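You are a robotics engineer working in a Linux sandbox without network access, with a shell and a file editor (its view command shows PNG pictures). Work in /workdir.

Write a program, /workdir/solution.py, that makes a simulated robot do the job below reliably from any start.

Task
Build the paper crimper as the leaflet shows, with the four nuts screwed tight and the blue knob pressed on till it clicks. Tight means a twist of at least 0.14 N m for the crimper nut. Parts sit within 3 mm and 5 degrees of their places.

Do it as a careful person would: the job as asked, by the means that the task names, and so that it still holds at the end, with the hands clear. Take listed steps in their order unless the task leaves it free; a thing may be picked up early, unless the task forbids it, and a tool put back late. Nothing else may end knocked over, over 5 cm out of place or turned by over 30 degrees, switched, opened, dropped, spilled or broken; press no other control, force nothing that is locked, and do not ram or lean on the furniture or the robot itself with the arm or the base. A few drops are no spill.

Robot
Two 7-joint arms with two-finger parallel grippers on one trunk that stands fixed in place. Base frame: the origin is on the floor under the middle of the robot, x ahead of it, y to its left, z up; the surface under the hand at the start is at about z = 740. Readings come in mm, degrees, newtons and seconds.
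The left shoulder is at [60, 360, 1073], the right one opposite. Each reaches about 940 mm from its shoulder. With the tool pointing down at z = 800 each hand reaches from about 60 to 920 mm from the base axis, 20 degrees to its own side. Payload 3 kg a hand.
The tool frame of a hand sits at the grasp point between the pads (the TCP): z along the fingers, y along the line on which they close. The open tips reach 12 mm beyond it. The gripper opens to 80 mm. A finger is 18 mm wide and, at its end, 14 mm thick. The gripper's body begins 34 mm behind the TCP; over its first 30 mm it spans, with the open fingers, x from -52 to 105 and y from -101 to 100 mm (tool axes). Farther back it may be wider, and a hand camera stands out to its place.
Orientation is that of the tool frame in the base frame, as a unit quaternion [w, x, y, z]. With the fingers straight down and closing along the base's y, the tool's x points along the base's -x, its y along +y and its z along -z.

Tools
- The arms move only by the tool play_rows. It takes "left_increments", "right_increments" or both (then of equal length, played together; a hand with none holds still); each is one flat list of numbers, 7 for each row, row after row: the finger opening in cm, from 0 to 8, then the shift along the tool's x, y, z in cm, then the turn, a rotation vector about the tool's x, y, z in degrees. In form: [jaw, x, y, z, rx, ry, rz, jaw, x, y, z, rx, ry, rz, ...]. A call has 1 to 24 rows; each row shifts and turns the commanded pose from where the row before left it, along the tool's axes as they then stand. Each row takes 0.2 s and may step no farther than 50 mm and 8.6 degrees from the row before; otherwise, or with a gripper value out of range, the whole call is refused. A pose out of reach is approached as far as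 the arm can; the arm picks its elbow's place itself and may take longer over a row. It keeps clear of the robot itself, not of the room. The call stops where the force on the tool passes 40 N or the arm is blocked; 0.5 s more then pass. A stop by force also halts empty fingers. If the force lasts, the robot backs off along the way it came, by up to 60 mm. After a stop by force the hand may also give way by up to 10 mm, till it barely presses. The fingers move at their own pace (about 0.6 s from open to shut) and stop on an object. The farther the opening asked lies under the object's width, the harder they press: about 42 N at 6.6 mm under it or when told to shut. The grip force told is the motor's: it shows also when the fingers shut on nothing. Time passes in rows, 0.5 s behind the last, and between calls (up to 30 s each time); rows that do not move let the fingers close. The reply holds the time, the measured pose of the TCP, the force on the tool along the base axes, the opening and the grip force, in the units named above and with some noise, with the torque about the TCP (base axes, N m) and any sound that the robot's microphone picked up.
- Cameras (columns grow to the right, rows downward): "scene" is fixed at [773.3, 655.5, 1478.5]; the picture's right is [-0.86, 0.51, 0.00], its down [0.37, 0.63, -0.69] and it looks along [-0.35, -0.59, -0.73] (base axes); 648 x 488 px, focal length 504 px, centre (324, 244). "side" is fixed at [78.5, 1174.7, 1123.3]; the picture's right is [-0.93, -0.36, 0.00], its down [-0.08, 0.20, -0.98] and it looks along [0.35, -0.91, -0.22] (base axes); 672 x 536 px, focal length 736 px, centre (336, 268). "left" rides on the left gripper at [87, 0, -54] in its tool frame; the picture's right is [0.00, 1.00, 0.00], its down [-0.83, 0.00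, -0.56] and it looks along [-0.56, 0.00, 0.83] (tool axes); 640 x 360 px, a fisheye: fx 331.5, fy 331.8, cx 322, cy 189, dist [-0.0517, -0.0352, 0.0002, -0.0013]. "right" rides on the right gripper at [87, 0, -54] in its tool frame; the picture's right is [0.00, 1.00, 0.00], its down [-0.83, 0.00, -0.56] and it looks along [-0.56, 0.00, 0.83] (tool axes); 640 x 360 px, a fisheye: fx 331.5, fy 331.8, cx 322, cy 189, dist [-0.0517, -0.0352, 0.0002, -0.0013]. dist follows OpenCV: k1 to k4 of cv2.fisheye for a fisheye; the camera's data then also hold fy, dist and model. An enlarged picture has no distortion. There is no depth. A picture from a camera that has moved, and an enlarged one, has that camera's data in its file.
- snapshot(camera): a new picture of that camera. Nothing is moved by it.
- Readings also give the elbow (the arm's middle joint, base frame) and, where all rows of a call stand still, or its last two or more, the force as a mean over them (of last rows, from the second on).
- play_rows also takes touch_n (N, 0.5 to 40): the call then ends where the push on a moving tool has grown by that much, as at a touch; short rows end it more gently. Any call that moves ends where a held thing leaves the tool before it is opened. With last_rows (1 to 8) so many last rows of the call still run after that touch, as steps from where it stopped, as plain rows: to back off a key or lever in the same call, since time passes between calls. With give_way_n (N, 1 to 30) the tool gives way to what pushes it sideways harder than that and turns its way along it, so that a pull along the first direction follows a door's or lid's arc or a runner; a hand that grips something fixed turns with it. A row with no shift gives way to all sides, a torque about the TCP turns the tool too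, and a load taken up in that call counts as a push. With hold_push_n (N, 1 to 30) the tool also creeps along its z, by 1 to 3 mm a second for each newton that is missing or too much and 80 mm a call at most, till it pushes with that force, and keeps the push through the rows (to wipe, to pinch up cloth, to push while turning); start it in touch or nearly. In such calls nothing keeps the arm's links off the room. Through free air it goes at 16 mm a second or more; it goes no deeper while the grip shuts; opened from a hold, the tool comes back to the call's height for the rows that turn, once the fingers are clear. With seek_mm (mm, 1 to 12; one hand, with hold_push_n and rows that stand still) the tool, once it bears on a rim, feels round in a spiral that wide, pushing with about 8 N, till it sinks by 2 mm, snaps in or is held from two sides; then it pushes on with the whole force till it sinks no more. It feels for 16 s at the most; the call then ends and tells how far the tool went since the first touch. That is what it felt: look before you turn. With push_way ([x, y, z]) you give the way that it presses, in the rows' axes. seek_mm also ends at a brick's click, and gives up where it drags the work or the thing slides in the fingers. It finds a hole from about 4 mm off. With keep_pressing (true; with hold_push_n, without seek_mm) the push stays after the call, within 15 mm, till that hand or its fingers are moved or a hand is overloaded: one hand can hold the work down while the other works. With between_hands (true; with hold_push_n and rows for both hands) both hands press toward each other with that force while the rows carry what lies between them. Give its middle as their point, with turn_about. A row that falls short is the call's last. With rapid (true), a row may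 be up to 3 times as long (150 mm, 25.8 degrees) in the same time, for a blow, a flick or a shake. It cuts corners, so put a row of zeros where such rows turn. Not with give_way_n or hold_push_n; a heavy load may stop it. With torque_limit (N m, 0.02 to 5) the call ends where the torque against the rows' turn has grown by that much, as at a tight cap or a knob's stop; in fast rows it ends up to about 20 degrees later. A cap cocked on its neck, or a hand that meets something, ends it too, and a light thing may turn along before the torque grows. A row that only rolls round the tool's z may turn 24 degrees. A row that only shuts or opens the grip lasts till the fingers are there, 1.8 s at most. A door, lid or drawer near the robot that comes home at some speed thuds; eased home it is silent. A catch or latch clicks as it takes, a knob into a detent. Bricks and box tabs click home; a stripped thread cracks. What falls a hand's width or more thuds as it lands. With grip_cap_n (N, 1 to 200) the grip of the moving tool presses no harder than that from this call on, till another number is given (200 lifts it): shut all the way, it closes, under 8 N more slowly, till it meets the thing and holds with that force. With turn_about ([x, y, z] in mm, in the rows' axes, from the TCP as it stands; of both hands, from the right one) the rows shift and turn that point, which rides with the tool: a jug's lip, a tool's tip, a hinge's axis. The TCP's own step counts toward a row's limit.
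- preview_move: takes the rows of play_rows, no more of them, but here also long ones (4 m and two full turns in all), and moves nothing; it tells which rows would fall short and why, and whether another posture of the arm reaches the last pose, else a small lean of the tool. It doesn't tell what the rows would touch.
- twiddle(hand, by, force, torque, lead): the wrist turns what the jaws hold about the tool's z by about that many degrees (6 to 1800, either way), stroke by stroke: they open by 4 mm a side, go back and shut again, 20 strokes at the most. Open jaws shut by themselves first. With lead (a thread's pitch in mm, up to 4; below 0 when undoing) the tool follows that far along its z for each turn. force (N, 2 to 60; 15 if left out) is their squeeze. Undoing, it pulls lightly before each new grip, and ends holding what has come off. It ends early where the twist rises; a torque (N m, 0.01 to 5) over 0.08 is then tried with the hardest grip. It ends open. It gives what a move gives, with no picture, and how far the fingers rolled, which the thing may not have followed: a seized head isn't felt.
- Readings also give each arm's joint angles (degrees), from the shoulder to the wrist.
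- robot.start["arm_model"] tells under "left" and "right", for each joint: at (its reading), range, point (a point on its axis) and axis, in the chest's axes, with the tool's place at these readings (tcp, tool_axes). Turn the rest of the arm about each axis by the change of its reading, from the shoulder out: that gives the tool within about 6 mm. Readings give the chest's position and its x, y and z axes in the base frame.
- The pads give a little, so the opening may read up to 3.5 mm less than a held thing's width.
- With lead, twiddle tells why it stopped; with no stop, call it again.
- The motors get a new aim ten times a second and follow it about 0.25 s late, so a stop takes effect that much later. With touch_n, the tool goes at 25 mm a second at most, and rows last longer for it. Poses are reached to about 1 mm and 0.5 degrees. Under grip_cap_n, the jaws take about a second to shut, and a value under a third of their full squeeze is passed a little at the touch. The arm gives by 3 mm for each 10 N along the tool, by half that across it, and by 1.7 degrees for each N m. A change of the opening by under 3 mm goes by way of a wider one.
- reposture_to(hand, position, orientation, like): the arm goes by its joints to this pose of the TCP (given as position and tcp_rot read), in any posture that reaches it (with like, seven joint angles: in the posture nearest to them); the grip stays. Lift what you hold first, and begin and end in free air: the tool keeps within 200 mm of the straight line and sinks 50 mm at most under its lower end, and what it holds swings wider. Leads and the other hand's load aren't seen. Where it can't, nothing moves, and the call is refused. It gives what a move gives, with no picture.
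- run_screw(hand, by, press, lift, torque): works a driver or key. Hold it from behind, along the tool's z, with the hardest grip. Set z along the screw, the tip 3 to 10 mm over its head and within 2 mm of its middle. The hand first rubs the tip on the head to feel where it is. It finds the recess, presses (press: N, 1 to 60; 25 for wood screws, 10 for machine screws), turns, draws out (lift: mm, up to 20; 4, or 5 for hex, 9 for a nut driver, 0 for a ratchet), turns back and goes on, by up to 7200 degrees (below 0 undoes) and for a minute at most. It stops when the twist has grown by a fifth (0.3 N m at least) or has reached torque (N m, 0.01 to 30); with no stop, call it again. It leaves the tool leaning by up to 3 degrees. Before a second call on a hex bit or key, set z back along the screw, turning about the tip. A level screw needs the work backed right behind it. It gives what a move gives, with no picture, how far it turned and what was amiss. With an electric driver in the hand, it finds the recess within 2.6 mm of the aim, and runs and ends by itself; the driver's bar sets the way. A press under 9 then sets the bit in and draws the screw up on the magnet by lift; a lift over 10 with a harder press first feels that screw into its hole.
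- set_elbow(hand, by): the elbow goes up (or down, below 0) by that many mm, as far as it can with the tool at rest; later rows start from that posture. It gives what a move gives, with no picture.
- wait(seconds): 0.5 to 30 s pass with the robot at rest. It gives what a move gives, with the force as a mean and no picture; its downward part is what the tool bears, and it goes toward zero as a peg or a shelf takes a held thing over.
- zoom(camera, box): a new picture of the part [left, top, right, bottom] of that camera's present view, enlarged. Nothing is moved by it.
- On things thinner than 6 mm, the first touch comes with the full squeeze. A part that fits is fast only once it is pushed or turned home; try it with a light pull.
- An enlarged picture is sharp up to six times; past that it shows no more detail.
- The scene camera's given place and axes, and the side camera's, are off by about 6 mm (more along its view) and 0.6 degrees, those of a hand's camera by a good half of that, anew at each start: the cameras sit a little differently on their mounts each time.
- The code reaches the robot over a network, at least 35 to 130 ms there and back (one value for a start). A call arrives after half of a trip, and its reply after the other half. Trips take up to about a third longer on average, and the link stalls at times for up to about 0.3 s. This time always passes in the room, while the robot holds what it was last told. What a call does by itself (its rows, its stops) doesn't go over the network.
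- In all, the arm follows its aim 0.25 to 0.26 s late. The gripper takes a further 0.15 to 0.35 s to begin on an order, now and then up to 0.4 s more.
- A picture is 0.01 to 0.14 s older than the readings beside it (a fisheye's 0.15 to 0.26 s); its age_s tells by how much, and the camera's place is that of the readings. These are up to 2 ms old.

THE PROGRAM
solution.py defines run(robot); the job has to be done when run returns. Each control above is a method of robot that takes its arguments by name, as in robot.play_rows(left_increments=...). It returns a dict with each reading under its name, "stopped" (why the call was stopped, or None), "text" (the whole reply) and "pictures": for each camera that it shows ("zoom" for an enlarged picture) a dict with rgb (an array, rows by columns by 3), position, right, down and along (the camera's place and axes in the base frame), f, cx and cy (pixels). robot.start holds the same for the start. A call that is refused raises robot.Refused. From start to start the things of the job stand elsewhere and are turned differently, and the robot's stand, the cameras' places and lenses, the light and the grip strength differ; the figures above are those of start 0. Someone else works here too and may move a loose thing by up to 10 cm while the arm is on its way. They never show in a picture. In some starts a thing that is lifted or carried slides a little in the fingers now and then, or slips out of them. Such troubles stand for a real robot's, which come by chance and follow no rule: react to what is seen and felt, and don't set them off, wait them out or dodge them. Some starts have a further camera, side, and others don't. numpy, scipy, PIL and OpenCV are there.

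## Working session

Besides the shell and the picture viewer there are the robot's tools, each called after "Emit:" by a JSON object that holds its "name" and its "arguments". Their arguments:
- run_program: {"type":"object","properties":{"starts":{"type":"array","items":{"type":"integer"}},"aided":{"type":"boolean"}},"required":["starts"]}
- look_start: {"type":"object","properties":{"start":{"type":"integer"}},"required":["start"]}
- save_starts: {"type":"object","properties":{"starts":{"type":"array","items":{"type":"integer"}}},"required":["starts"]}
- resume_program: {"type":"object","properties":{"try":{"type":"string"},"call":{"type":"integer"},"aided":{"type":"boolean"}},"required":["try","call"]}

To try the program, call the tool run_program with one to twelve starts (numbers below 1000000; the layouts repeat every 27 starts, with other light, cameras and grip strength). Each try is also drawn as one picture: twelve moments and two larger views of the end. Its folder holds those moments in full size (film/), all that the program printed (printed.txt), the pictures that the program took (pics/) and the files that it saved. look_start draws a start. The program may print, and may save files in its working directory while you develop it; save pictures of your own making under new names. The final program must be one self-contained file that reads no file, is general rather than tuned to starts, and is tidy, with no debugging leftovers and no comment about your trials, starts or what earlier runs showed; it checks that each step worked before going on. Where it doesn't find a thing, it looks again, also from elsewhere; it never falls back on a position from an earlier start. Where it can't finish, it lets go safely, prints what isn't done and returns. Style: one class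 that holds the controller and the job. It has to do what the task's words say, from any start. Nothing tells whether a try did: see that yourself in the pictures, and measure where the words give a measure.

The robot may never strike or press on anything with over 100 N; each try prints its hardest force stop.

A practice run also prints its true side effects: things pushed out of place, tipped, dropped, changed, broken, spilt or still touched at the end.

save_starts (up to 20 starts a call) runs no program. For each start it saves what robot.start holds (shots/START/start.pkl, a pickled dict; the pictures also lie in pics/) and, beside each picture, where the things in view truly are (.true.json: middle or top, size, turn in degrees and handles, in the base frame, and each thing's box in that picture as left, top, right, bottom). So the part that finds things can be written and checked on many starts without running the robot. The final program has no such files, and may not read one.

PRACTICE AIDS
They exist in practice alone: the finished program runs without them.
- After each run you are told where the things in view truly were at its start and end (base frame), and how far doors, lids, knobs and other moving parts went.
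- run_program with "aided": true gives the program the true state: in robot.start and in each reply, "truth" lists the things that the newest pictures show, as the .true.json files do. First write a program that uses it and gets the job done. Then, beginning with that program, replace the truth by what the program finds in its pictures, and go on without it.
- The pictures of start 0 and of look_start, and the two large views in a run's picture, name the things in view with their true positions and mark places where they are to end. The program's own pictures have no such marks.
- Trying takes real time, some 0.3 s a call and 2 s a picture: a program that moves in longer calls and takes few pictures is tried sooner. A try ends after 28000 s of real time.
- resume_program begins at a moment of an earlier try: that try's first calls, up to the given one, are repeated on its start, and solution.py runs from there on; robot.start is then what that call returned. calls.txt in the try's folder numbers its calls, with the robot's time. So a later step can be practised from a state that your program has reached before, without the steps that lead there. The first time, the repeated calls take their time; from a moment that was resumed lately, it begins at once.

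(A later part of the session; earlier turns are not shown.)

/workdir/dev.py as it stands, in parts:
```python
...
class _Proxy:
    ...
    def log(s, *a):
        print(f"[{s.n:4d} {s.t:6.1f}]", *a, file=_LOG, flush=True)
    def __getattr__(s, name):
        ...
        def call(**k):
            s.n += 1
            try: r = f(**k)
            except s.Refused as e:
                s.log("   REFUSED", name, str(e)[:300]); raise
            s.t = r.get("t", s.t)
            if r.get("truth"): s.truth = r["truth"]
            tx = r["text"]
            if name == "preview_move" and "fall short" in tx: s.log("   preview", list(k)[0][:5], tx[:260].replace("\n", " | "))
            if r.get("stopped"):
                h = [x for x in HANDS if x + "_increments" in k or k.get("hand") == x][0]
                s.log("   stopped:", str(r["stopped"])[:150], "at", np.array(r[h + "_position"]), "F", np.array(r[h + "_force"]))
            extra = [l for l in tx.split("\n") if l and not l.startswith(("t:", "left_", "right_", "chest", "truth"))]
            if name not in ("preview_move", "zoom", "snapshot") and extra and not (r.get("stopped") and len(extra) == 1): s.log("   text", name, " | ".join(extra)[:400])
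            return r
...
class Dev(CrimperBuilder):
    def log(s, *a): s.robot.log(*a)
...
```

```bash
cd /workdir; cut -c1-230 runs/014_start2/log.txt
```

```text
[   0    0.0] STEP get_ready  cpu 1 wall 0
[   0    0.0] survey
[   1    2.0]    text play_rows left joints allow a turn about the tool's z of: [240.0, -190.0]
[   2    4.0]    text play_rows right joints allow a turn about the tool's z of: [110.0, -260.0]
[   3    4.7]    text play_rows right joints allow a turn about the tool's z of: [110.0, -260.0]
[   4    5.5]    text play_rows right joints allow a turn about the tool's z of: [110.0, -260.0]
[   6    7.1]    text play_rows right joints allow a turn about the tool's z of: [170.0, -280.0]
[   7    7.9]    text play_rows right joints allow a turn about the tool's z of: [170.0, -280.0]
[   8    8.6]    text play_rows right joints allow a turn about the tool's z of: [170.0, -280.0]
[  10   10.4]    text play_rows right joints allow a turn about the tool's z of: [190.0, -240.0]
[  11   12.5]    text play_rows left joints allow a turn about the tool's z of: [210.0, -120.0]
[  12   13.3]    text play_rows left joints allow a turn about the tool's z of: [210.0, -120.0]
[  14   15.6]    text play_rows left joints allow a turn about the tool's z of: [270.0, -190.0]
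[  15   16.4]    text play_rows left joints allow a turn about the tool's z of: [270.0, -190.0]
[  17   19.5]    text play_rows left joints allow a turn about the tool's z of: [240.0, -90.0]
[  18   21.0]    text play_rows left joints allow a turn about the tool's z of: [240.0, -90.0]
[  19   21.8]    text play_rows left joints allow a turn about the tool's z of: [240.0, -90.0]
[  21   23.4]    text play_rows left joints allow a turn about the tool's z of: [240.0, -80.0]
[  22   24.2]    text play_rows left joints allow a turn about the tool's z of: [240.0, -80.0]
[  23   24.2] surveyed base [500.1 -29.3 749. ] head 0.2 lean 0.0 | err [2.1 0.7 0. ] tyaw -90.0 ttilt 0 board [500.6 -28.8 749. ] leaflet [666.  -29.8 740. ]
[  23   24.2]   sightings bearing  371,221 0.99; bearing  451,177 0.95; bearing  371,217 0.85; bearing  455,181 0.69; bearing  871,-403 0.64; bearing  459,201 0.60; bearing  455,201 0.59; bearing  875,-371 0.57; bearing  387,241 0
[  25   39.0]    text play_rows left joints allow a turn about the tool's z of: [240.0, -120.0]
[  26   39.7]    text play_rows left joints allow a turn about the tool's z of: [240.0, -120.0]
[  27   40.5]    text play_rows left joints allow a turn about the tool's z of: [240.0, -120.0]
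[  28   40.5]   measure left base sc 0.80 d [-1.1  0.2  5. ] r [ 0.4 -0.1 -0. ] -> [498.9 -29.1 754. ] head 0.2 lean 0.4 | err [0.9 0.6 5. ] tyaw -90.0 ttilt 0
[  30   42.4]    text play_rows left joints allow a turn about the tool's z of: [250.0, -110.0]
[  31   43.2]    text play_rows left joints allow a turn about the tool's z of: [250.0, -110.0]
[  32   44.0]    text play_rows left joints allow a turn about the tool's z of: [250.0, -110.0]
[  33   44.0]   measure left base sc 0.69 d [-1.4  0.2  5.7] r [ 0.2 -0.1 -0. ] -> [498.6 -29.1 754.7] head 0.2 lean 0.3 | err [0.5 0.7 5.7] tyaw -90.0 ttilt 0
[  35   46.8]    text play_rows left joints allow a turn about the tool's z of: [310.0, -50.0]
[  36   47.5]    text play_rows left joints allow a turn about the tool's z of: [310.0, -50.0]
[  37   47.5]   measure left base sc 0.75 d [-2.4  0.3  5.4] r [ 0.4  0.2 -0. ] -> [497.6 -28.9 754.4] head 0.2 lean 0.4 | err [-0.2  0.7  5.4] tyaw -90.0 ttilt 0
[  39   51.0]    text play_rows left joints allow a turn about the tool's z of: [250.0, -90.0]
[  40   51.8]    text play_rows left joints allow a turn about the tool's z of: [250.0, -90.0]
[  41   52.6]    text play_rows left joints allow a turn about the tool's z of: [250.0, -90.0]
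[  42   52.6]   measure left base sc 0.75 d [-3.  -1.9  5.1] r [ 0.2 -0.2 -0. ] -> [497.1 -31.2 754.1] head 0.2 lean 0.3 | err [-1.1 -1.4  5.1] tyaw -90.0 ttilt 0
[  44   55.1]    text play_rows left joints allow a turn about the tool's z of: [230.0, -140.0]
[  45   55.9]    text play_rows left joints allow a turn about the tool's z of: [230.0, -140.0]
[  46   55.9]   measure left base sc 0.75 d [0.  1.6 4.8] r [ 0.3 -0.1 -0.1] -> [500.1 -27.6 753.8] head 0.1 lean 0.3 | err [2.  2.1 4.8] tyaw -90.0 ttilt 0
[  48   59.4]    text play_rows left joints allow a turn about the tool's z of: [170.0, -180.0]
[  49   60.1]    text play_rows left joints allow a turn about the tool's z of: [170.0, -180.0]
[  50   60.1]   measure left base sc 0.79 d [-1.1 -0.8  5.7] r [ 0.1 -0.3 -0. ] -> [499.  -30.1 754.7] head 0.2 lean 0.3 | err [ 0.7 -0.1  5.7] tyaw -90.0 ttilt 0
[  52   63.4]    text play_rows left joints allow a turn about the tool's z of: [250.0, -120.0]
[  53   64.2]    text play_rows left joints allow a turn about the tool's z of: [250.0, -120.0]
[  54   64.2]   measure left base sc 0.80 d [-2.5  0.7  5.2] r [ 0.3 -0.1  0. ] -> [497.6 -28.5 754.2] head 0.2 lean 0.4 | err [-0.5  1.2  5.2] tyaw -90.0 ttilt 0
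[  54   64.2] calibrated left [ 0.6 -3.4  4.5] [-1. -3. -1.] base [498.  -30.  748.9] head 0.0 lean 0.0 | err [ 0.   0.  -0.1] tyaw -90.0 ttilt 0
[  55   67.7]    text play_rows left joints allow a turn about the tool's z of: [240.0, -190.0]
[  57   71.5]    text play_rows right joints allow a turn about the tool's z of: [110.0, -210.0]
[  58   73.1]    text play_rows right joints allow a turn about the tool's z of: [110.0, -210.0]
[  59   73.8]    text play_rows right joints allow a turn about the tool's z of: [110.0, -210.0]
[  60   73.8]   measure right base sc 0.81 d [1.2 3.7 1.8] r [ 0.2  0.  -0.3] -> [499.2 -26.3 750.7] head -0.3 lean 0.2 | err [1.2 3.6 1.7] tyaw -90.0 ttilt 0
[  62   75.8]    text play_rows right joints allow a turn about the tool's z of: [120.0, -200.0]
[  63   76.5]    text play_rows right joints allow a turn about the tool's z of: [120.0, -200.0]
[  64   77.3]    text play_rows right joints allow a turn about the tool's z of: [120.0, -200.0]
[  65   77.3]   measure right base sc 0.83 d [1.8 4.2 2. ] r [ 0.1  0.1 -0.4] -> [499.8 -25.7 750.9] head -0.3 lean 0.1 | err [1.8 4.2 1.9] tyaw -90.0 ttilt 0
[  67   80.3]    text play_rows right joints allow a turn about the tool's z of: [190.0, -140.0]
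[  68   81.1]    text play_rows right joints allow a turn about the tool's z of: [190.0, -140.0]
[  69   81.1]   measure right base sc 0.81 d [-3.   2.4  2.5] r [-0.2  0.  -0.3] -> [495.  -27.6 751.4] head -0.3 lean 0.2 | err [-2.9  2.6  2.4] tyaw -90.0 ttilt 0
[  71   84.8]    text play_rows right joints allow a turn about the tool's z of: [150.0, -180.0]
[  72   85.6]    text play_rows right joints allow a turn about the tool's z of: [150.0, -180.0]
[  73   86.3]    text play_rows right joints allow a turn about the tool's z of: [150.0, -180.0]
[  74   86.3]   measure right base sc 0.75 d [1.6 3.1 2.8] r [ 0.1  0.2 -0.4] -> [499.6 -26.8 751.6] head -0.3 lean 0.2 | err [1.7 3.1 2.6] tyaw -90.0 ttilt 0
[  76   89.0]    text play_rows right joints allow a turn about the tool's z of: [90.0, -240.0]
[  77   89.8]    text play_rows right joints allow a turn about the tool's z of: [90.0, -240.0]
[  78   89.8]   measure right base sc 0.78 d [1.  4.6 0.7] r [ 0.2 -0.1 -0.2] -> [499.  -25.3 749.6] head -0.2 lean 0.3 | err [0.9 4.4 0.6] tyaw -90.0 ttilt 0
[  80   93.3]    text play_rows right joints allow a turn about the tool's z of: [50.0, -280.0]
[  81   94.1]    text play_rows right joints allow a turn about the tool's z of: [50.0, -280.0]
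[  82   94.8]    text play_rows right joints allow a turn about the tool's z of: [50.0, -280.0]
[  83   94.8]   measure right base sc 0.82 d [ 4.1 -0.1  1.9] r [ 0.  -0.1 -0.4] -> [502.1 -30.  750.8] head -0.3 lean 0.1 | err [ 4.1 -0.   1.8] tyaw -90.0 ttilt 0
[  85   98.1]    text play_rows right joints allow a turn about the tool's z of: [120.0, -210.0]
[  86   98.9]    text play_rows right joints allow a turn about the tool's z of: [120.0, -210.0]
[  87   98.9]   measure right base sc 0.77 d [0.9 4.1 2.7] r [ 0.2  0.  -0.3] -> [498.9 -25.9 751.6] head -0.3 lean 0.2 | err [1.  4.  2.6] tyaw -90.0 ttilt 0
[  87   98.9] calibrated right [-2.5 -3.6 -0.4] [ 0.  1. -3.] base [497.9 -29.9 749.1] head 0.0 lean 0.0 | err [-0.1  0.1  0.1] tyaw -90.0 ttilt 0
[  87   98.9] STEP add_part lower bearing cpu 21 wall 136
[  89  102.4]    text play_rows right joints allow a turn about the tool's z of: [190.0, -240.0]
[  90  105.4]    text play_rows left joints allow a turn about the tool's z of: [260.0, -100.0]
[  91  106.9]    text play_rows left joints allow a turn about the tool's z of: [260.0, -100.0]
[  92  107.7]    text play_rows left joints allow a turn about the tool's z of: [260.0, -100.0]
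[  95  109.9]    text play_rows left joints allow a turn about the tool's z of: [270.0, -90.0]
[  96  110.7]    text play_rows left joints allow a turn about the tool's z of: [270.0, -90.0]
[  98  110.7]  inspect lower bearing [591. 161.] sc 0.90 -> [585.9 166.3 760.8] head 152.4 lean 0.5 | err [-0.1  0.3 -0.2] tyaw -118.0 ttilt 0
[ 100  110.7]  choose left w 16 cost 0.00 pick [585.9 166.1 773.8 -27.6   0.5   0.1  -0. ] place [497.9  32.1 788.1   0.   -0.   -0.    0. ] seat 0.1s
[ 101  114.1]    text play_rows left joints allow a turn about the tool's z of: [240.0, -160.0]
[ 102  114.9]    text play_rows left joints allow a turn about the tool's z of: [240.0, -160.0]
[ 103  115.7]    text play_rows left joints allow a turn about the tool's z of: [240.0, -160.0]
[ 104  115.7]   measure left lower bearing sc 0.79 d [ 0.6 -0.1 -0.6] r [-0.4 -0.3 -0.2] -> [586.5 166.1 760.1] head 152.2 lean 0.2 | err [ 0.5  0.1 -0.9] tyaw -118.0 ttilt 0
[ 105  117.5]    text play_rows left joints allow a turn about the tool's z of: [240.0, -160.0]
[ 106  119.2]    text play_rows left joints allow a turn about the tool's z of: [240.0, -160.0]
[ 106  119.2]    feel True off [ 0.2 -0.4 -0.1] rot [-0.3  0.3  0.3] F [ 0.6  0.  -0.5]
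[ 107  120.6]    text play_rows left joints allow a turn about the tool's z of: [240.0, -160.0]
[ 107  120.6]    feel True off [-0.3 -0.4  0.6] rot [ 0.3 -0.1 -0.1] F [0.3 0.1 0.2]
[ 108  122.0]    text play_rows left joints allow a turn about the tool's z of: [240.0, -160.0]
[ 109  123.0]    text play_rows left joints allow a turn about the tool's z of: [240.0, -160.0]
[ 110  123.8]    text play_rows left joints allow a turn about the tool's z of: [240.0, -160.0]
[ 110  123.8]  picked gap 15.6
[ 111  125.9]    text play_rows left joints allow a turn about the tool's z of: [280.0, -80.0]
[ 112  126.7]    text play_rows left joints allow a turn about the tool's z of: [280.0, -80.0]
[ 113  126.7]   measure left base sc 0.71 d [-0.1  0.  -0. ] r [ 0. -0. -0.] -> [497.8 -29.8 748.8] head 0.0 lean 0.0 | err [-0.2  0.2 -0.2] tyaw -90.0 ttilt 0
[ 114  126.7]   measure left lower bearing sc 0.79 d [0.8 0.1 0.6] r [-0.2 -0.9 -0. ] -> [498.2  32.7 873.1] head 179.5 lean 1.2 | err [ 1.2 -0.3 -0.9] tyaw -91.0 ttilt 1
[ 115  128.2]    text play_rows left joints allow a turn about the tool's z of: [280.0, -80.0]
[ 116  129.2]    text play_rows left joints allow a turn about the tool's z of: [280.0, -80.0]
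[ 116  129.2]    feel True off [0.2 0.  0.3] rot [-0.3  0.2  0.3] F [ 0.9  0.1 -0.4]
[ 117  130.0]    text play_rows left joints allow a turn about the tool's z of: [280.0, -80.0]
[ 117  130.0]    feel True off [-0.7  0.4 -0.4] rot [ 0.1 -0.1 -0.6] F [-0.5 -0.6  0.6]
[ 118  130.8]    text play_rows left joints allow a turn about the tool's z of: [280.0, -80.0]
[ 118  130.8]    feel True off [ 0.6 -0.7 -0. ] rot [-0.3  0.2  0.3] F [ 0.2 -0.6 -1.4]
[ 119  133.5]    stopped: stopped in row 11 (left hand): the force on the tool changed by as much as was asked; the commanded pose now lies on the row's line, as far along as t at [497.7  31.9 838.9] F [ 0.   0.4 -0.8]
[ 119  133.5]    text play_rows left joints allow a turn about the tool's z of: [290.0, -120.0] | stopped in row 11 (left hand): the force on the tool changed by as much as was asked; the commanded pose now lies on the row's line,
[ 119  133.5]    feel False off [ 0.7 -0.2 23.1] rot [-0.2  0.1  0.2] F [ 0.   0.4 -0.8]
[ 120  135.3]    text play_rows left joints allow a turn about the tool's z of: [290.0, -120.0]
[ 120  135.3]    feel True off [-0.2 -0.4  0.7] rot [ 0.2 -0.3 -0. ] F [ 2.3 -0.3 -0.4]
[ 120  135.3]  let_go gap 15.6 part [498.3  31.6 803.5] head -179.8 lean 0.3 | err [ 1.3 -0.4 -0.5] tyaw -90.0 ttilt 1
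[ 121  136.9]    text play_rows left joints allow a turn about the tool's z of: [290.0, -120.0]
[ 122  138.4]    text play_rows left joints allow a turn about the tool's z of: [280.0, -80.0]
[ 123  139.4]    text play_rows left joints allow a turn about the tool's z of: [280.0, -80.0]
[ 123  139.4] STEP confirm lower bearing cpu 25 wall 202
[ 124  141.2]    text play_rows left joints allow a turn about the tool's z of: [280.0, -80.0]
[ 125  141.2]   measure left lower bearing sc 0.72 d [ 0.4 -0.9 -0.7] r [0.2 0.1 0.1] -> [498.2  31.3 774.1] head 0.1 lean 0.2 | err [ 0.2  0.3 -0.9] tyaw -90.0 ttilt 0
[ 125  141.2]   height_in -0.7
[ 125  141.2] STEP add_part lower bearing cpu 25 wall 206
[ 127  144.0]    text play_rows left joints allow a turn about the tool's z of: [250.0, -170.0]
[ 128  144.7]    text play_rows left joints allow a turn about the tool's z of: [250.0, -170.0]
[ 131  147.0]    text play_rows left joints allow a turn about the tool's z of: [200.0, -180.0]
[ 132  147.8]    text play_rows left joints allow a turn about the tool's z of: [200.0, -180.0]
[ 134  147.8]  inspect lower bearing [439. 433.] sc 1.00 -> [440.5 434.5 751.4] head 11.4 lean 0.6 | err [ 0.5  0.5 -0.6] tyaw 101.0 ttilt 0
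[ 136  147.8]  choose left w 16 cost 0.01 pick [440.6 434.4 764.4  11.4   0.4   0.4  -0. ] place [ 497.8  -91.8  787.9 -180.     0.     0.    -0. ] seat 0.1s
[ 137  150.9]    text play_rows left joints allow a turn about the tool's z of: [250.0, -120.0]
[ 138  151.6]    text play_rows left joints allow a turn about the tool's z of: [250.0, -120.0]
[ 139  152.4]    text play_rows left joints allow a turn about the tool's z of: [250.0, -120.0]
[ 140  152.4]   measure left lower bearing sc 0.75 d [ 0.1 -0.1 -0. ] r [-0.2 -0.4  0.1] -> [440.7 434.4 751.4] head 11.5 lean 0.2 | err [ 0.7  0.4 -0.6] tyaw 101.0 ttilt 0
[ 141  154.2]    text play_rows left joints allow a turn about the tool's z of: [260.0, -170.0]
[ 142  156.0]    text play_rows left joints allow a turn about the tool's z of: [260.0, -170.0]
[ 142  156.0]    feel True off [-0.3 -0.3 -0.5] rot [ 0.3 -0.  -0.2] F [-0.8 -0.6  0.3]
[ 143  157.3]    text play_rows left joints allow a turn about the tool's z of: [260.0, -170.0]
[ 143  157.3]    feel True off [ 0.1  0.3 -0.1] rot [ 0.1 -0.  -0.2] F [-0.7  0.6  0.6]
[ 144  158.9]    text play_rows left joints allow a turn about the tool's z of: [260.0, -170.0]
[ 145  159.9]    text play_rows left joints allow a turn about the tool's z of: [260.0, -170.0]
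[ 146  160.7]    text play_rows left joints allow a turn about the tool's z of: [250.0, -120.0]
[ 146  160.7]  picked gap 15.6
[ 147  166.1]    text play_rows left joints allow a turn about the tool's z of: [120.0, -240.0]
[ 148  167.3]    text play_rows left joints allow a turn about the tool's z of: [110.0, -280.0]
[ 149  168.0]    text play_rows left joints allow a turn about the tool's z of: [110.0, -280.0]
[ 150  168.8]    text play_rows left joints allow a turn about the tool's z of: [110.0, -280.0]
[ 151  168.8]   measure left base sc 0.68 d [-0.3 -0.2 -0. ] r [ 0.  -0.  -0.1] -> [497.4 -30.  748.8] head -0.1 lean 0.0 | err [-0.6 -0.  -0.2] tyaw -90.0 ttilt 0
[ 152  168.8]   measure left lower bearing sc 0.73 d [-0.5  0.  -0.1] r [0.1 1.1 0.2] -> [497.7 -90.7 872.7] head -179.5 lean 1.0 | err [-1.3  0.3 -0.3] tyaw -90.0 ttilt 0
[ 153  170.3]    text play_rows left joints allow a turn about the tool's z of: [110.0, -280.0]
[ 154  171.3]    text play_rows left joints allow a turn about the tool's z of: [110.0, -280.0]
[ 154  171.3]    feel True off [ 0.4 -0.1 -0.1] rot [-0.1 -0.2  0.3] F [ 0.4 -0.1 -0.9]
[ 155  172.1]    text play_rows left joints allow a turn about the tool's z of: [110.0, -290.0]
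[ 155  172.1]    feel True off [ 0.2  0.  -0.1] rot [-0.2 -0.2 -0.1] F [-0.3 -0.2 -0.6]
[ 156  172.8]    text play_rows left joints allow a turn about the tool's z of: [110.0, -280.0]
[ 156  172.8]    feel True off [-0.6  0.8 -0.4] rot [ 0.3  0.1 -0.2] F [-0.1  1.2  0.2]
[ 157  176.5]    stopped: stopped in row 15 (left hand): the force on the tool changed by as much as was asked; the commanded pose now lies on the row's line, as far along as t at [497.9 -92.7 823.4] F [-0.4  1.3 -0.9]
[ 157  176.5]    text play_rows left joints allow a turn about the tool's z of: [110.0, -280.0] | stopped in row 15 (left hand): the force on the tool changed by as much as was asked; the commanded pose now lies on the row's line,
[ 157  176.5]    feel False off [ 0.5 -0.7  7.5] rot [0.  0.3 0.2] F [-0.4  1.3 -0.9]
[ 158  177.4]    text play_rows left joints allow a turn about the tool's z of: [110.0, -280.0]
[ 158  177.4]    feel True off [ 0.1  0.1 -0.2] rot [ 0.  0. -0.] F [ 0.1 -0.4 -0.4]
[ 158  177.4]  let_go gap 15.6 part [497.8 -92.6 802.6] head -179.9 lean 0.3 | err [-1.2  0.4 -0.4] tyaw -90.0 ttilt 1
[ 159  179.0]    text play_rows left joints allow a turn about the tool's z of: [110.0, -280.0]
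[ 160  180.6]    text play_rows left joints allow a turn about the tool's z of: [110.0, -280.0]
[ 161  181.4]    text play_rows left joints allow a turn about the tool's z of: [110.0, -280.0]
[ 161  181.4] STEP confirm lower bearing cpu 29 wall 261
[ 162  183.3]    text play_rows left joints allow a turn about the tool's z of: [110.0, -280.0]
[ 163  183.3]   measure left lower bearing sc 0.72 d [ 0.3 -0.9 -0.8] r [0.1 0.2 0.1] -> [497.7 -92.9 774.1] head 0.0 lean 0.2 | err [-0.3  0.1 -0.9] tyaw -90.0 ttilt 0
[ 163  183.3]   height_in -0.8
[ 163  183.3] STEP add_part drive roller cpu 29 wall 264
[ 165  189.0]    text play_rows left joints allow a turn about the tool's z of: [240.0, -190.0]
[ 166  190.6]    text play_rows right joints allow a turn about the tool's z of: [110.0, -260.0]
[ 167  191.4]    text play_rows right joints allow a turn about the tool's z of: [110.0, -260.0]
[ 170  193.2]    text play_rows right joints allow a turn about the tool's z of: [100.0, -270.0]
[ 171  194.0]    text play_rows right joints allow a turn about the tool's z of: [100.0, -270.0]
[ 172  194.8]    text play_rows right joints allow a turn about the tool's z of: [100.0, -270.0]
[ 174  194.8]  inspect drive roller [ 471. -263.] sc 0.77 -> None
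[ 176  196.9]    text play_rows right joints allow a turn about the tool's z of: [140.0, -270.0]
[ 177  197.7]    text play_rows right joints allow a turn about the tool's z of: [140.0, -270.0]
[ 180  199.7]    text play_rows right joints allow a turn about the tool's z of: [160.0, -260.0]
[ 181  200.4]    text play_rows right joints allow a turn about the tool's z of: [160.0, -260.0]
[ 183  200.4]  inspect drive roller [ 391. -283.] sc 0.77 -> None
[ 185  203.0]    text play_rows right joints allow a turn about the tool's z of: [110.0, -260.0]
[ 186  203.7]    text play_rows right joints allow a turn about the tool's z of: [110.0, -260.0]
[ 189  205.9]    text play_rows right joints allow a turn about the tool's z of: [90.0, -240.0]
[ 190  206.7]    text play_rows right joints allow a turn about the tool's z of: [90.0, -240.0]
[ 192  206.7]  inspect drive roller [ 467. -231.] sc 0.66 -> None
[ 194  208.8]    text play_rows right joints allow a turn about the tool's z of: [110.0, -270.0]
[ 195  209.6]    text play_rows right joints allow a turn about the tool's z of: [110.0, -270.0]
[ 196  210.4]    text play_rows right joints allow a turn about the tool's z of: [110.0, -270.0]
[ 199  212.5]    text play_rows right joints allow a turn about the tool's z of: [120.0, -250.0]
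[ 200  213.2]    text play_rows right joints allow a turn about the tool's z of: [120.0, -250.0]
[ 202  213.2]  inspect drive roller [ 463. -299.] sc 0.68 -> None
[ 204  215.3]    text play_rows right joints allow a turn about the tool's z of: [150.0, -260.0]
[ 205  216.1]    text play_rows right joints allow a turn about the tool's z of: [150.0, -260.0]
[ 208  218.2]    text play_rows right joints allow a turn about the tool's z of: [130.0, -280.0]
[ 209  219.0]    text play_rows right joints allow a turn about the tool's z of: [130.0, -280.0]
[ 211  219.0]  inspect drive roller [ 395. -247.] sc 0.57 -> [ 387.  -264.4  770.1] head 89.0 lean 91.8 | err [-1.2  0.6  2.5] tyaw -177.0 ttilt 90
[ 213  219.0]  choose right w 26 cost 0.04 pick [ 387.  -264.3  772.1   89.    -1.8    0.     0. ] place [497.4 -30.  788.9  89.9   0.   -0.    0. ] seat 0.0s
[ 214  223.3]    text play_rows right joints allow a turn about the tool's z of: [180.0, -140.0]
[ 215  224.1]    text play_rows right joints allow a turn about the tool's z of: [180.0, -140.0]
[ 216  224.1]   measure right drive roller sc 0.39 d [ 0.7 -2.2 -0.1] r [0.6 0.  0.9] -> [ 387.8 -266.6  770. ] head 89.6 lean 91.2 | err [-0.3 -1.6  2.3] tyaw -177.0 ttilt 90
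[ 217  226.0]    text play_rows right joints allow a turn about the tool's z of: [240.0, -140.0]
[ 218  227.8]    text play_rows right joints allow a turn about the tool's z of: [240.0, -190.0]
[ 218  227.8]    feel True off [ 0.8  0.3 -0.2] rot [ 0.1  0.1 -0.2] F [0.4 0.1 0.1]
[ 219  229.1]    text play_rows right joints allow a turn about the tool's z of: [240.0, -180.0]
[ 219  229.1]    feel True off [-0.3 -0.6  0.4] rot [ 0.1  0.1 -0.2] F [ 0.4  0.3 -0.4]
[ 220  230.7]    text play_rows right joints allow a turn about the tool's z of: [240.0, -180.0]
[ 221  231.7]    text play_rows right joints allow a turn about the tool's z of: [240.0, -190.0]
[ 222  232.5]    text play_rows right joints allow a turn about the tool's z of: [180.0, -140.0]
[ 222  232.5]  picked gap 25.3
[ 223  235.6]    text play_rows right joints allow a turn about the tool's z of: [210.0, -160.0]
[ 224  237.2]    text play_rows right joints allow a turn about the tool's z of: [210.0, -160.0]
[ 225  237.9]    text play_rows right joints allow a turn about the tool's z of: [210.0, -160.0]
[ 226  237.9]   measure right base sc 0.78 d [ 0.4 -0.1  0. ] r [-0.  -0.   0.2] -> [497.8 -30.1 749.1] head 0.1 lean 0.0 | err [-0.2 -0.1  0.1] tyaw -90.0 ttilt 0
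[ 227  237.9]   measure right drive roller sc 0.45 d [ 0.1  0.1 -0.4] r [ 3.5 -0.   0.4] -> [498.6 -29.3 878.2] head -93.1 lean 86.9 | err [ 0.6 -1.3  1.4] tyaw -90.0 ttilt 92
[ 228  239.5]    text play_rows right joints allow a turn about the tool's z of: [210.0, -190.0]
[ 229  240.3]    text play_rows right joints allow a turn about the tool's z of: [210.0, -190.0]
[ 229  240.3]    feel True off [0.  0.3 0.1] rot [ 0.   0.4 -0. ] F [-0.5  0.  -0.9]
[ 230  241.0]    text play_rows right joints allow a turn about the tool's z of: [210.0, -190.0]
[ 230  241.0]    feel True off [ 0.3  0.3 -0.5] rot [-0.2 -0.1  0.1] F [ 0.3  0.2 -1.4]
[ 231  241.8]    text play_rows right joints allow a turn about the tool's z of: [210.0, -190.0]
[ 231  241.8]    feel True off [-0.3 -0.8  0.6] rot [-0.2 -0.   0. ] F [ 0.6 -0.7 -1. ]
[ 232  246.8]    stopped: stopped in row 20 (right hand): the force on the tool changed by as much as was asked; the commanded pose now lies on the row's line, as far along as  at [497.2 -30.1 791.7] F [-0.7 -0.9 -1.3]
[ 232  246.8]    text play_rows right joints allow a turn about the tool's z of: [210.0, -200.0] | stopped in row 20 (right hand): the force on the tool changed by as much as was asked; the commanded pose now lies on the row's lin
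[ 232  246.8]    feel False off [-0.5  0.6  3.3] rot [ 1.  -0.1 -0. ] F [-0.7 -0.9 -1.3]
[ 232  246.8]  let_go gap 25.3 part [497.4 -29.5 788.9] head -96.8 lean 89.0 | err [ 0.4 -1.5  1.7] tyaw -131.0 ttilt 90
[ 233  248.4]    text play_rows right joints allow a turn about the tool's z of: [210.0, -200.0]
[ 234  250.1]    text play_rows right joints allow a turn about the tool's z of: [210.0, -190.0]
[ 235  250.9]    text play_rows right joints allow a turn about the tool's z of: [210.0, -190.0]
```

```bash
cd /workdir; python - <<'E'
s=open('dev.py').read()
s=s.replace('("t:", "left_", "right_", "chest", "truth")','("t:", "left_", "right_", "chest", "truth", "left joints", "right joints", "stopped in row")').replace('str(r["stopped"])[:150]','str(r["stopped"])[:70]')
open('dev.py','w').write(s)
E
cat > lg.sh <<'E'
#!/bin/bash
# lg.sh run start [from to]
awk -v a=${3:-0} -v b=${4:-99999} '{n=substr($0,2,4)+0; if(n>=a&&n<=b)print}' /workdir/runs/$1_start$2/log.txt | grep -v -e "joints allow" -e "feel True" | sed 's/the force on the tool changed by as much as was asked.* at \[/touch at [/; s/  */ /g' | cut -c1-200
E
chmod +x lg.sh; ./lg.sh 014 5 88; ./lg.sh 014 12 88
```

```text
[ 97 103.8] inspect lower bearing [575. 325.] sc 0.92 -> [593.6 325.5 748.2] head 22.1 lean 90.2 | err [-0.4 -0.5 0.2] tyaw 106.0 ttilt 90
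[ 99 103.8] choose left w 70 cost 0.88 pick [591.8 330.3 757.1 -67.7 -28.3 -10.7 0. ] place [547.7 -9.4 779.9 90. -60. -0. 0. ] seat 0.1s
[ 102 109.8] measure left lower bearing sc 0.66 d [-0.1 -0. -0.6] r [ 0.1 -0.2 -0.8] -> [593.5 325.5 747.6] head 21.3 lean 90.2 | err [-0.5 -0.5 -0.4] tyaw 106.0 ttilt 90
[ 108 118.0] picked gap 69.4
[ 112 125.3] measure left base sc 0.76 d [0.1 1. 0.1] r [0. 0. 0.1] -> [547.8 -79.3 749.1] head 0.2 lean 0.0 | err [-0.2 0.7 0.1] tyaw -90.0 ttilt 0
[ 113 125.3] measure left lower bearing sc 0.73 d [ 0.1 0.6 -0.2] r [ 0.3 -0.1 -0.5] -> [550.2 -20. 874.3] head 179.5 lean 0.5 | err [0.2 0. 0.3] tyaw -91.0 ttilt 0
[ 118 131.5] stopped: stopped in row 9 (left hand): touch at [546.9 -8.3 841.7] F [ 3.1 -1.9 -0.4]
[ 118 131.5] feel False off [-0.6 0.1 62.5] rot [ 0.2 -0.2 0. ] F [ 3.1 -1.9 -0.4]
[ 119 135.3] stopped: stopped in row 16 (left hand): touch at [547.2 -8.3 787.6] F [ 1.4 -0.4 1.7]
[ 119 135.3] feel False off [0.3 0. 8.3] rot [ 0.1 -0. -0.2] F [ 1.4 -0.4 1.7]
[ 123 138.6] measure left base sc 0.74 d [-0.4 0.1 0.1] r [0. 0. 0.2] -> [547.5 -79.2 749.1] head 0.4 lean 0.0 | err [-0.5 0.8 0.1] tyaw -90.0 ttilt 0
[ 124 138.6] measure left lower bearing sc 0.79 d [0.1 0.1 0.1] r [ 0.4 0. -0. ] -> [548. -16.7 875.9] head -179.9 lean 0.2 | err [-0. 0.3 -0.1] tyaw -90.0 ttilt 1
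[ 129 144.6] stopped: stopped in row 8 (left hand): touch at [546.7 -8.5 841.5] F [-0.6 -0.1 0. ]
[ 129 144.6] feel False off [-0.1 -0.2 62.4] rot [-0.2 -0.2 0.4] F [-0.6 -0.1 0. ]
[ 130 148.2] stopped: stopped in row 16 (left hand): touch at [548.2 -8. 788.5] F [ 0.7 -0.3 1.4]
[ 130 148.2] feel False off [1.5 0.5 9.5] rot [ 0.1 0. -0.1] F [ 0.7 -0.3 1.4]
[ 134 151.5] measure left base sc 0.74 d [-0. 0.3 0.1] r [ 0. 0. -0.] -> [547.5 -78.9 749.1] head 0.3 lean 0.0 | err [-0.5 1.1 0.1] tyaw -90.0 ttilt 0
[ 135 151.5] measure left lower bearing sc 0.75 d [0. 0. 0.1] r [0.2 0. 0. ] -> [547.9 -16.9 876.1] head -179.8 lean 0.4 | err [-0.1 0.1 0.1] tyaw -90.0 ttilt 1
[ 140 160.3] stopped: stopped in row 21 (left hand): touch at [546.8 -8.3 788.4] F [-0.7 -0.2 0. ]
[ 140 160.3] feel False off [ 0. -0.3 9.4] rot [ 0.1 -0.2 0.3] F [-0.7 -0.2 0. ]
[ 141 161.4] stopped: stopped in row 3 (left hand): touch at [547.2 -8.3 787.9] F [ 0.5 -0.1 2.1]
[ 141 161.4] feel False off [0.4 0. 8.9] rot [ 0.5 -0. -0.1] F [ 0.5 -0.1 2.1]
[ 145 165.4] SETBACK the lower bearing does not go into its place
[ 146 165.4] choose left w 70 cost 0.88 pick [591.8 330.3 757.1 -67.7 -28.3 -10.7 0. ] place [ 429.1 111.9 770. -119.1 40.2 -22.3 0. ] SPOT 0.0s
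[ 151 180.3] stopped: stopped in row 12 (left hand): touch at [430.2 112.3 770.4] F [ 0.6 -0.4 0.9]
[ 151 180.3] feel False off [1.1 0.4 4.4] rot [-0. -0.1 0.1] F [ 0.6 -0.4 0.9]
[ 151 180.3] let_go gap 69.4 part [433.5 118.6 762.8] head -29.8 lean 15.0 | err [-0.5 -0.4 -0.2] tyaw 60.0 ttilt 14
[ 153 183.0] STEP add_part lower bearing cpu 25 wall 268
[ 163 192.1] inspect lower bearing [432.5 118.2] sc 1.10 -> [431.9 115.2 760.7] head 151.0 lean 0.3 | err [-0.1 0.2 -0.3] tyaw 61.0 ttilt 0
[ 164 192.1] preview right right hand would fall short: row 3, 4 (row 3: the arm would meet the other arm; short by 109.0 mm and 26.0 degrees; no clear posture reaches the last pose from here; it does
[ 166 192.1] choose left w 16 cost 0.01 pick [432. 115.2 773.7 -29. 0.1 0.3 -0. ] place [547.1 -16.9 788. 0.3 0. 0. -0. ] seat 0.1s
[ 169 196.0] measure left lower bearing sc 0.85 d [ 0.3 -0.2 -0.2] r [-0.2 -0.5 -0. ] -> [432.3 115. 760.4] head 151.0 lean 0.2 | err [ 0.3 -0. -0.6] tyaw 61.0 ttilt 0
[ 175 204.1] picked gap 15.6
[ 178 206.7] measure left base sc 0.71 d [-0.2 -0.7 -0. ] r [ 0. -0. 0.3] -> [547.2 -79.6 749. ] head 0.6 lean 0.0 | err [ 0.2 -0.6 -0. ] tyaw -90.0 ttilt 0
[ 179 206.7] measure left lower bearing sc 0.76 d [ 0.4 -0.2 -0.3] r [ 0. -0.7 -0. ] -> [548.6 -15.7 869.2] head -179.9 lean 0.7 | err [ 0.6 0.3 -0.8] tyaw 90.0 ttilt 0
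[ 184 213.3] stopped: stopped in row 12 (left hand): touch at [546.2 -17.1 840. ] F [ 0. -0.1 -0.5]
[ 184 213.3] feel False off [ 0.8 0.3 24.4] rot [-0.3 0.1 -0.2] F [ 0. -0.1 -0.5]
[ 185 215.3] let_go gap 15.6 part [547.3 -16.8 801.7] head -179.6 lean 0.3 | err [ 1.3 0.2 -1.3] tyaw 90.0 ttilt 1
[ 188 219.1] STEP confirm lower bearing cpu 29 wall 320
[ 190 221.1] measure left lower bearing sc 0.73 d [ 0.5 0.7 -0.6] r [-0.1 0.2 -0.1] -> [547.1 -16.9 774.4] head 0.5 lean 0.2 | err [ 0.1 0.1 -0.6] tyaw 90.0 ttilt 0
[ 190 221.1] height_in -0.6
[ 190 221.1] STEP add_part lower bearing cpu 29 wall 322
[ 199 227.0] inspect lower bearing [371. 309.] sc 0.70 -> None
[ 209 234.2] inspect lower bearing [371. 213.] sc 0.61 -> None
[ 218 240.2] inspect lower bearing [371. 137.] sc 0.63 -> [395.9 137.8 753.5] head 89.6 lean 76.7 | err [ 20.9 -170.2 1.5] tyaw -28.0 ttilt 0
[ 219 240.2] preview right right hand would fall short: row 4, 5 (row 4: joint 1, 2 at its end (1 is at the shoulder); short by 45.0 mm and 13.0 degrees; no clear posture reaches the last pose from he
[ 220 240.2] preview right right hand would fall short: row 4, 5 (row 4: the arm would meet the other arm; short by 99.0 mm and 28.0 degrees; no clear posture reaches the last pose from here; it does 
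[ 222 240.2] choose left w 70 cost 1.38 pick [ 403.7 137.9 766.1 -180.6 -0.4 31.7 0. ] place [ 547.8 -131.1 785.5 90.6 -45. -0.5 0. ] seat 0.2s
[ 227 250.3] measure left lower bearing sc 0.06 d [-1.4 0.3 0.5] r [0.1 0.1 0.2] -> [394.5 138.1 754. ] head 89.7 lean 76.8 | err [ 19.5 -169.9 2. ] tyaw -28.0 ttilt 0
[ 228 250.3] SETBACK the lower bearing is no longer where it was
[ 228 250.3] STEP add_part lower bearing cpu 37 wall 375
[ 238 261.3] inspect lower bearing [371. 25.] sc 0.67 -> None
[ 247 267.6] inspect lower bearing [371. 137.] sc 0.63 -> None
[ 259 279.5] inspect lower bearing [371. -3.] sc 0.64 -> None
[ 260 279.5] preview left_ left hand would fall short: row 2 (row 2: the arm would meet the other arm; short by 76.0 mm and 0.0 degrees; no clear posture reaches the last pose from here; it does with 
[ 261 279.5] preview left_ left hand would fall short: row 2 (row 2: the arm would meet the other arm; short by 66.0 mm and 0.0 degrees; no clear posture reaches the last pose from here; it does with 
[ 262 279.5] preview left_ left hand would fall short: row 2 (row 2: the arm would meet the other arm; short by 64.0 mm and 0.0 degrees; no clear posture reaches the last pose from here; it does with 
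[ 263 279.5] preview left_ left hand would fall short: row 2 (row 2: the arm would meet the other arm; short by 44.0 mm and 0.0 degrees; no clear posture reaches the last pose from here)
[ 273 290.8] inspect lower bearing [371. 109.] sc 0.61 -> None
[ 283 298.2] inspect lower bearing [371. 305.] sc 0.86 -> [375.4 307.7 751.4] head 62.3 lean 0.4 | err [ 0.4 -0.3 -0.6] tyaw -28.0 ttilt 0
[ 285 298.2] choose left w 16 cost 0.07 pick [ 375.3 307.7 764.4 -117.7 -0.1 -0.3 0. ] place [ 547.9 -141.6 788. -179.4 0. -0. 0. ] seat 0.1s
[ 288 303.7] measure left lower bearing sc 0.74 d [-0.5 0.1 -0.1] r [-0.2 0.2 -0.1] -> [374.9 307.7 751.3] head 62.2 lean 0.3 | err [-0.1 -0.3 -0.7] tyaw -28.0 ttilt 0
[ 294 312.6] picked gap 15.5
[ 298 318.1] measure left base sc 0.63 d [-0. 0.1 0. ] r [-0. 0. -0.3] -> [547.2 -79.5 749. ] head 0.4 lean 0.0 | err [ 0.2 -0.5 0. ] tyaw -89.0 ttilt 0
[ 299 318.1] measure left lower bearing sc 0.62 d [-0.4 0.2 -1.8] r [-0. 0.8 0.1] -> [ 551. -139.8 867.8] head 0.9 lean 1.1 | err [-1. 0.2 -0.2] tyaw -89.0 ttilt 0
[ 304 325.0] stopped: stopped in row 13 (left hand): touch at [ 546.4 -142.2 830.9] F [0. 1.5 0.1]
[ 304 325.0] feel False off [-0.3 -0.5 14.6] rot [-0. 0. -0.1] F [0. 1.5 0.1]
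[ 305 326.4] let_go gap 15.4 part [ 548. -142.2 800.4] head 0.3 lean 0.1 | err [-1. -0.2 -0.6] tyaw -90.0 ttilt 1
[ 95 98.3] inspect lower bearing [311. 385.] sc 0.93 -> [311.5 385. 752.7] head 48.5 lean 1.3 | err [-0.5 -0. 0.7] tyaw 139.0 ttilt 0
[ 97 98.3] choose left w 16 cost 0.23 pick [311.7 385.2 765.7 48.5 -1. 0.8 0. ] place [447.8 31.9 788. 0.1 -0. -0. 0. ] seat 0.1s
[ 100 103.7] measure left lower bearing sc 0.71 d [ 0.5 0.2 -0.7] r [ 0.6 -0.3 0.4] -> [312.1 385.2 751.9] head 48.8 lean 0.7 | err [ 0.1 0.2 -0.1] tyaw 139.0 ttilt 0
[ 106 112.0] SETBACK the lower bearing is not held as it should be
[ 106 112.0] STEP add_part lower bearing cpu 22 wall 166
[ 107 112.0] preview left_ left hand would fall short: row 1, 2 (row 1: joint 4 at its end (1 is at the shoulder); short by 97.0 mm and 42.0 degrees; another posture of the arm reaches the last pose)
[ 117 118.8] inspect lower bearing [311. 285.] sc 0.90 -> [311. 285.8 760.8] head 158.0 lean 0.4 | err [ 0. -0.2 -0.2] tyaw -112.0 ttilt 0
[ 118 118.8] preview right right hand would fall short: row 3, 4 (row 3: the arm would meet the other arm; short by 252.0 mm and 50.0 degrees; no clear posture reaches the last pose from here)
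[ 120 118.8] choose left w 16 cost 0.21 pick [311.1 285.8 773.8 -22. -0.1 0.4 0. ] place [447.8 31.9 788. 0.1 -0. -0. 0. ] seat 0.1s
[ 124 124.1] measure left lower bearing sc 0.76 d [ 0.3 -0. -0.3] r [ 0. -0.5 0. ] -> [311.4 285.8 760.5] head 158.0 lean 0.1 | err [ 0.4 -0.2 -0.5] tyaw -112.0 ttilt 0
[ 130 132.6] picked gap 15.7
[ 133 135.9] measure left base sc 0.76 d [ 0.2 -0.2 -0. ] r [ 0. -0. 0.] -> [448.1 -30.3 749. ] head 0.1 lean 0.0 | err [ 0.1 -0.3 0. ] tyaw -90.0 ttilt 0
[ 134 135.9] measure left lower bearing sc 0.74 d [ 0.2 -0.2 -0.5] r [-0. -0.9 0.2] -> [447.8 32.2 872. ] head -179.8 lean 0.6 | err [ 0.8 -0.8 -1. ] tyaw -90.0 ttilt 0
[ 139 143.2] let_go gap 15.7 part [449.9 31.8 802.7] head -179.9 lean 0.3 | err [ 0.9 -0.2 -0.3] tyaw -90.0 ttilt 0
[ 142 146.9] STEP confirm lower bearing cpu 26 wall 219
[ 144 148.8] measure left lower bearing sc 0.68 d [ 1.1 0.1 -0.2] r [-0.1 0.3 0.1] -> [449.1 31.9 774.8] head 0.2 lean 0.3 | err [ 0.1 -0.1 -0.2] tyaw -90.0 ttilt 0
[ 144 148.8] height_in -0.2
[ 144 148.8] STEP add_part lower bearing cpu 27 wall 222
[ 155 156.2] inspect lower bearing [239. 77.] sc 0.89 -> None
[ 165 167.4] inspect lower bearing [ 239. -219.] sc 0.80 -> None
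[ 175 177.3] inspect lower bearing [279. 81.] sc 0.70 -> [297.1 78.6 752.9] head 89.9 lean 79.8 | err [-151.9 46.6 -22.1] tyaw -90.0 ttilt 0
[ 176 177.3] preview right right hand would fall short: row 3, 4, 5 (row 3: the arm would meet the other arm; short by 33.0 mm and 10.0 degrees; no clear posture reaches the last pose from here; it do
[ 178 177.3] choose left w 70 cost 1.12 pick [ 302.2 79. 767.2 -180.4 -1.4 19.8 0. ] place [ 448.2 -105.5 782.7 -89.9 60. 0.1 -0. ] seat 0.2s
[ 182 186.4] measure left lower bearing sc 0.20 d [-2.4 0.5 0.5] r [-0.1 -0.8 -0.3] -> [294.6 79.1 753.3] head 89.6 lean 79.0 | err [-154.4 47.1 -21.7] tyaw -90.0 ttilt 0
[ 183 186.4] SETBACK the lower bearing is no longer where it was
[ 183 186.4] STEP add_part lower bearing cpu 34 wall 278
[ 194 198.4] inspect lower bearing [271. 65.] sc 0.81 -> [298. 49.8 754.7] head 85.9 lean 10.1 | err [-151. 17.8 -20.3] tyaw -90.0 ttilt 0
[ 195 198.4] preview right right hand would fall short: row 3, 4, 5 (row 3: the arm would meet the other arm; short by 20.0 mm and 6.0 degrees; no clear posture reaches the last pose from here)
[ 197 198.4] choose left w 70 cost 0.51 pick [ 295.7 49.9 767.5 -184.1 -0.6 -10.1 0. ] place [448.1 -92.3 788.1 -89.9 0. -0. 0. ] seat 0.1s
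[ 201 207.1] measure left lower bearing sc 0.30 d [ 0.3 0.2 -0.6] r [ 0. 0.5 -0.2] -> [298.3 50. 754.1] head 85.7 lean 9.6 | err [-150.7 18. -20.9] tyaw -90.0 ttilt 0
[ 202 207.1] SETBACK the lower bearing is no longer where it was
[ 202 207.1] STEP add_part lower bearing cpu 37 wall 307
[ 213 218.8] inspect lower bearing [271. 61.] sc 0.78 -> [296.7 49.2 750.9] head 85.5 lean 82.2 | err [-152.3 17.2 -24.1] tyaw -90.0 ttilt 0
[ 213 218.8] choose none 0.0s
[ 213 218.8] choose none 0.0s
[ 215 218.8] choose left w 24 cost 1.94 pick [295.2 49.9 762.3 -94.3 -3.1 -7.6 0. ] place [333. 292.3 768.5 0.1 0. 0. -0. ] SPOT 0.2s
[ 218 225.5] measure left lower bearing sc 0.22 d [ 2.5 2.4 -0.2] r [-0.5 0.2 0.6] -> [299.2 51.7 750.8] head 86.1 lean 82.3 | err [-149.8 19.7 -24.2] tyaw -90.0 ttilt 0
[ 219 225.5] SETBACK the lower bearing is no longer where it was
```

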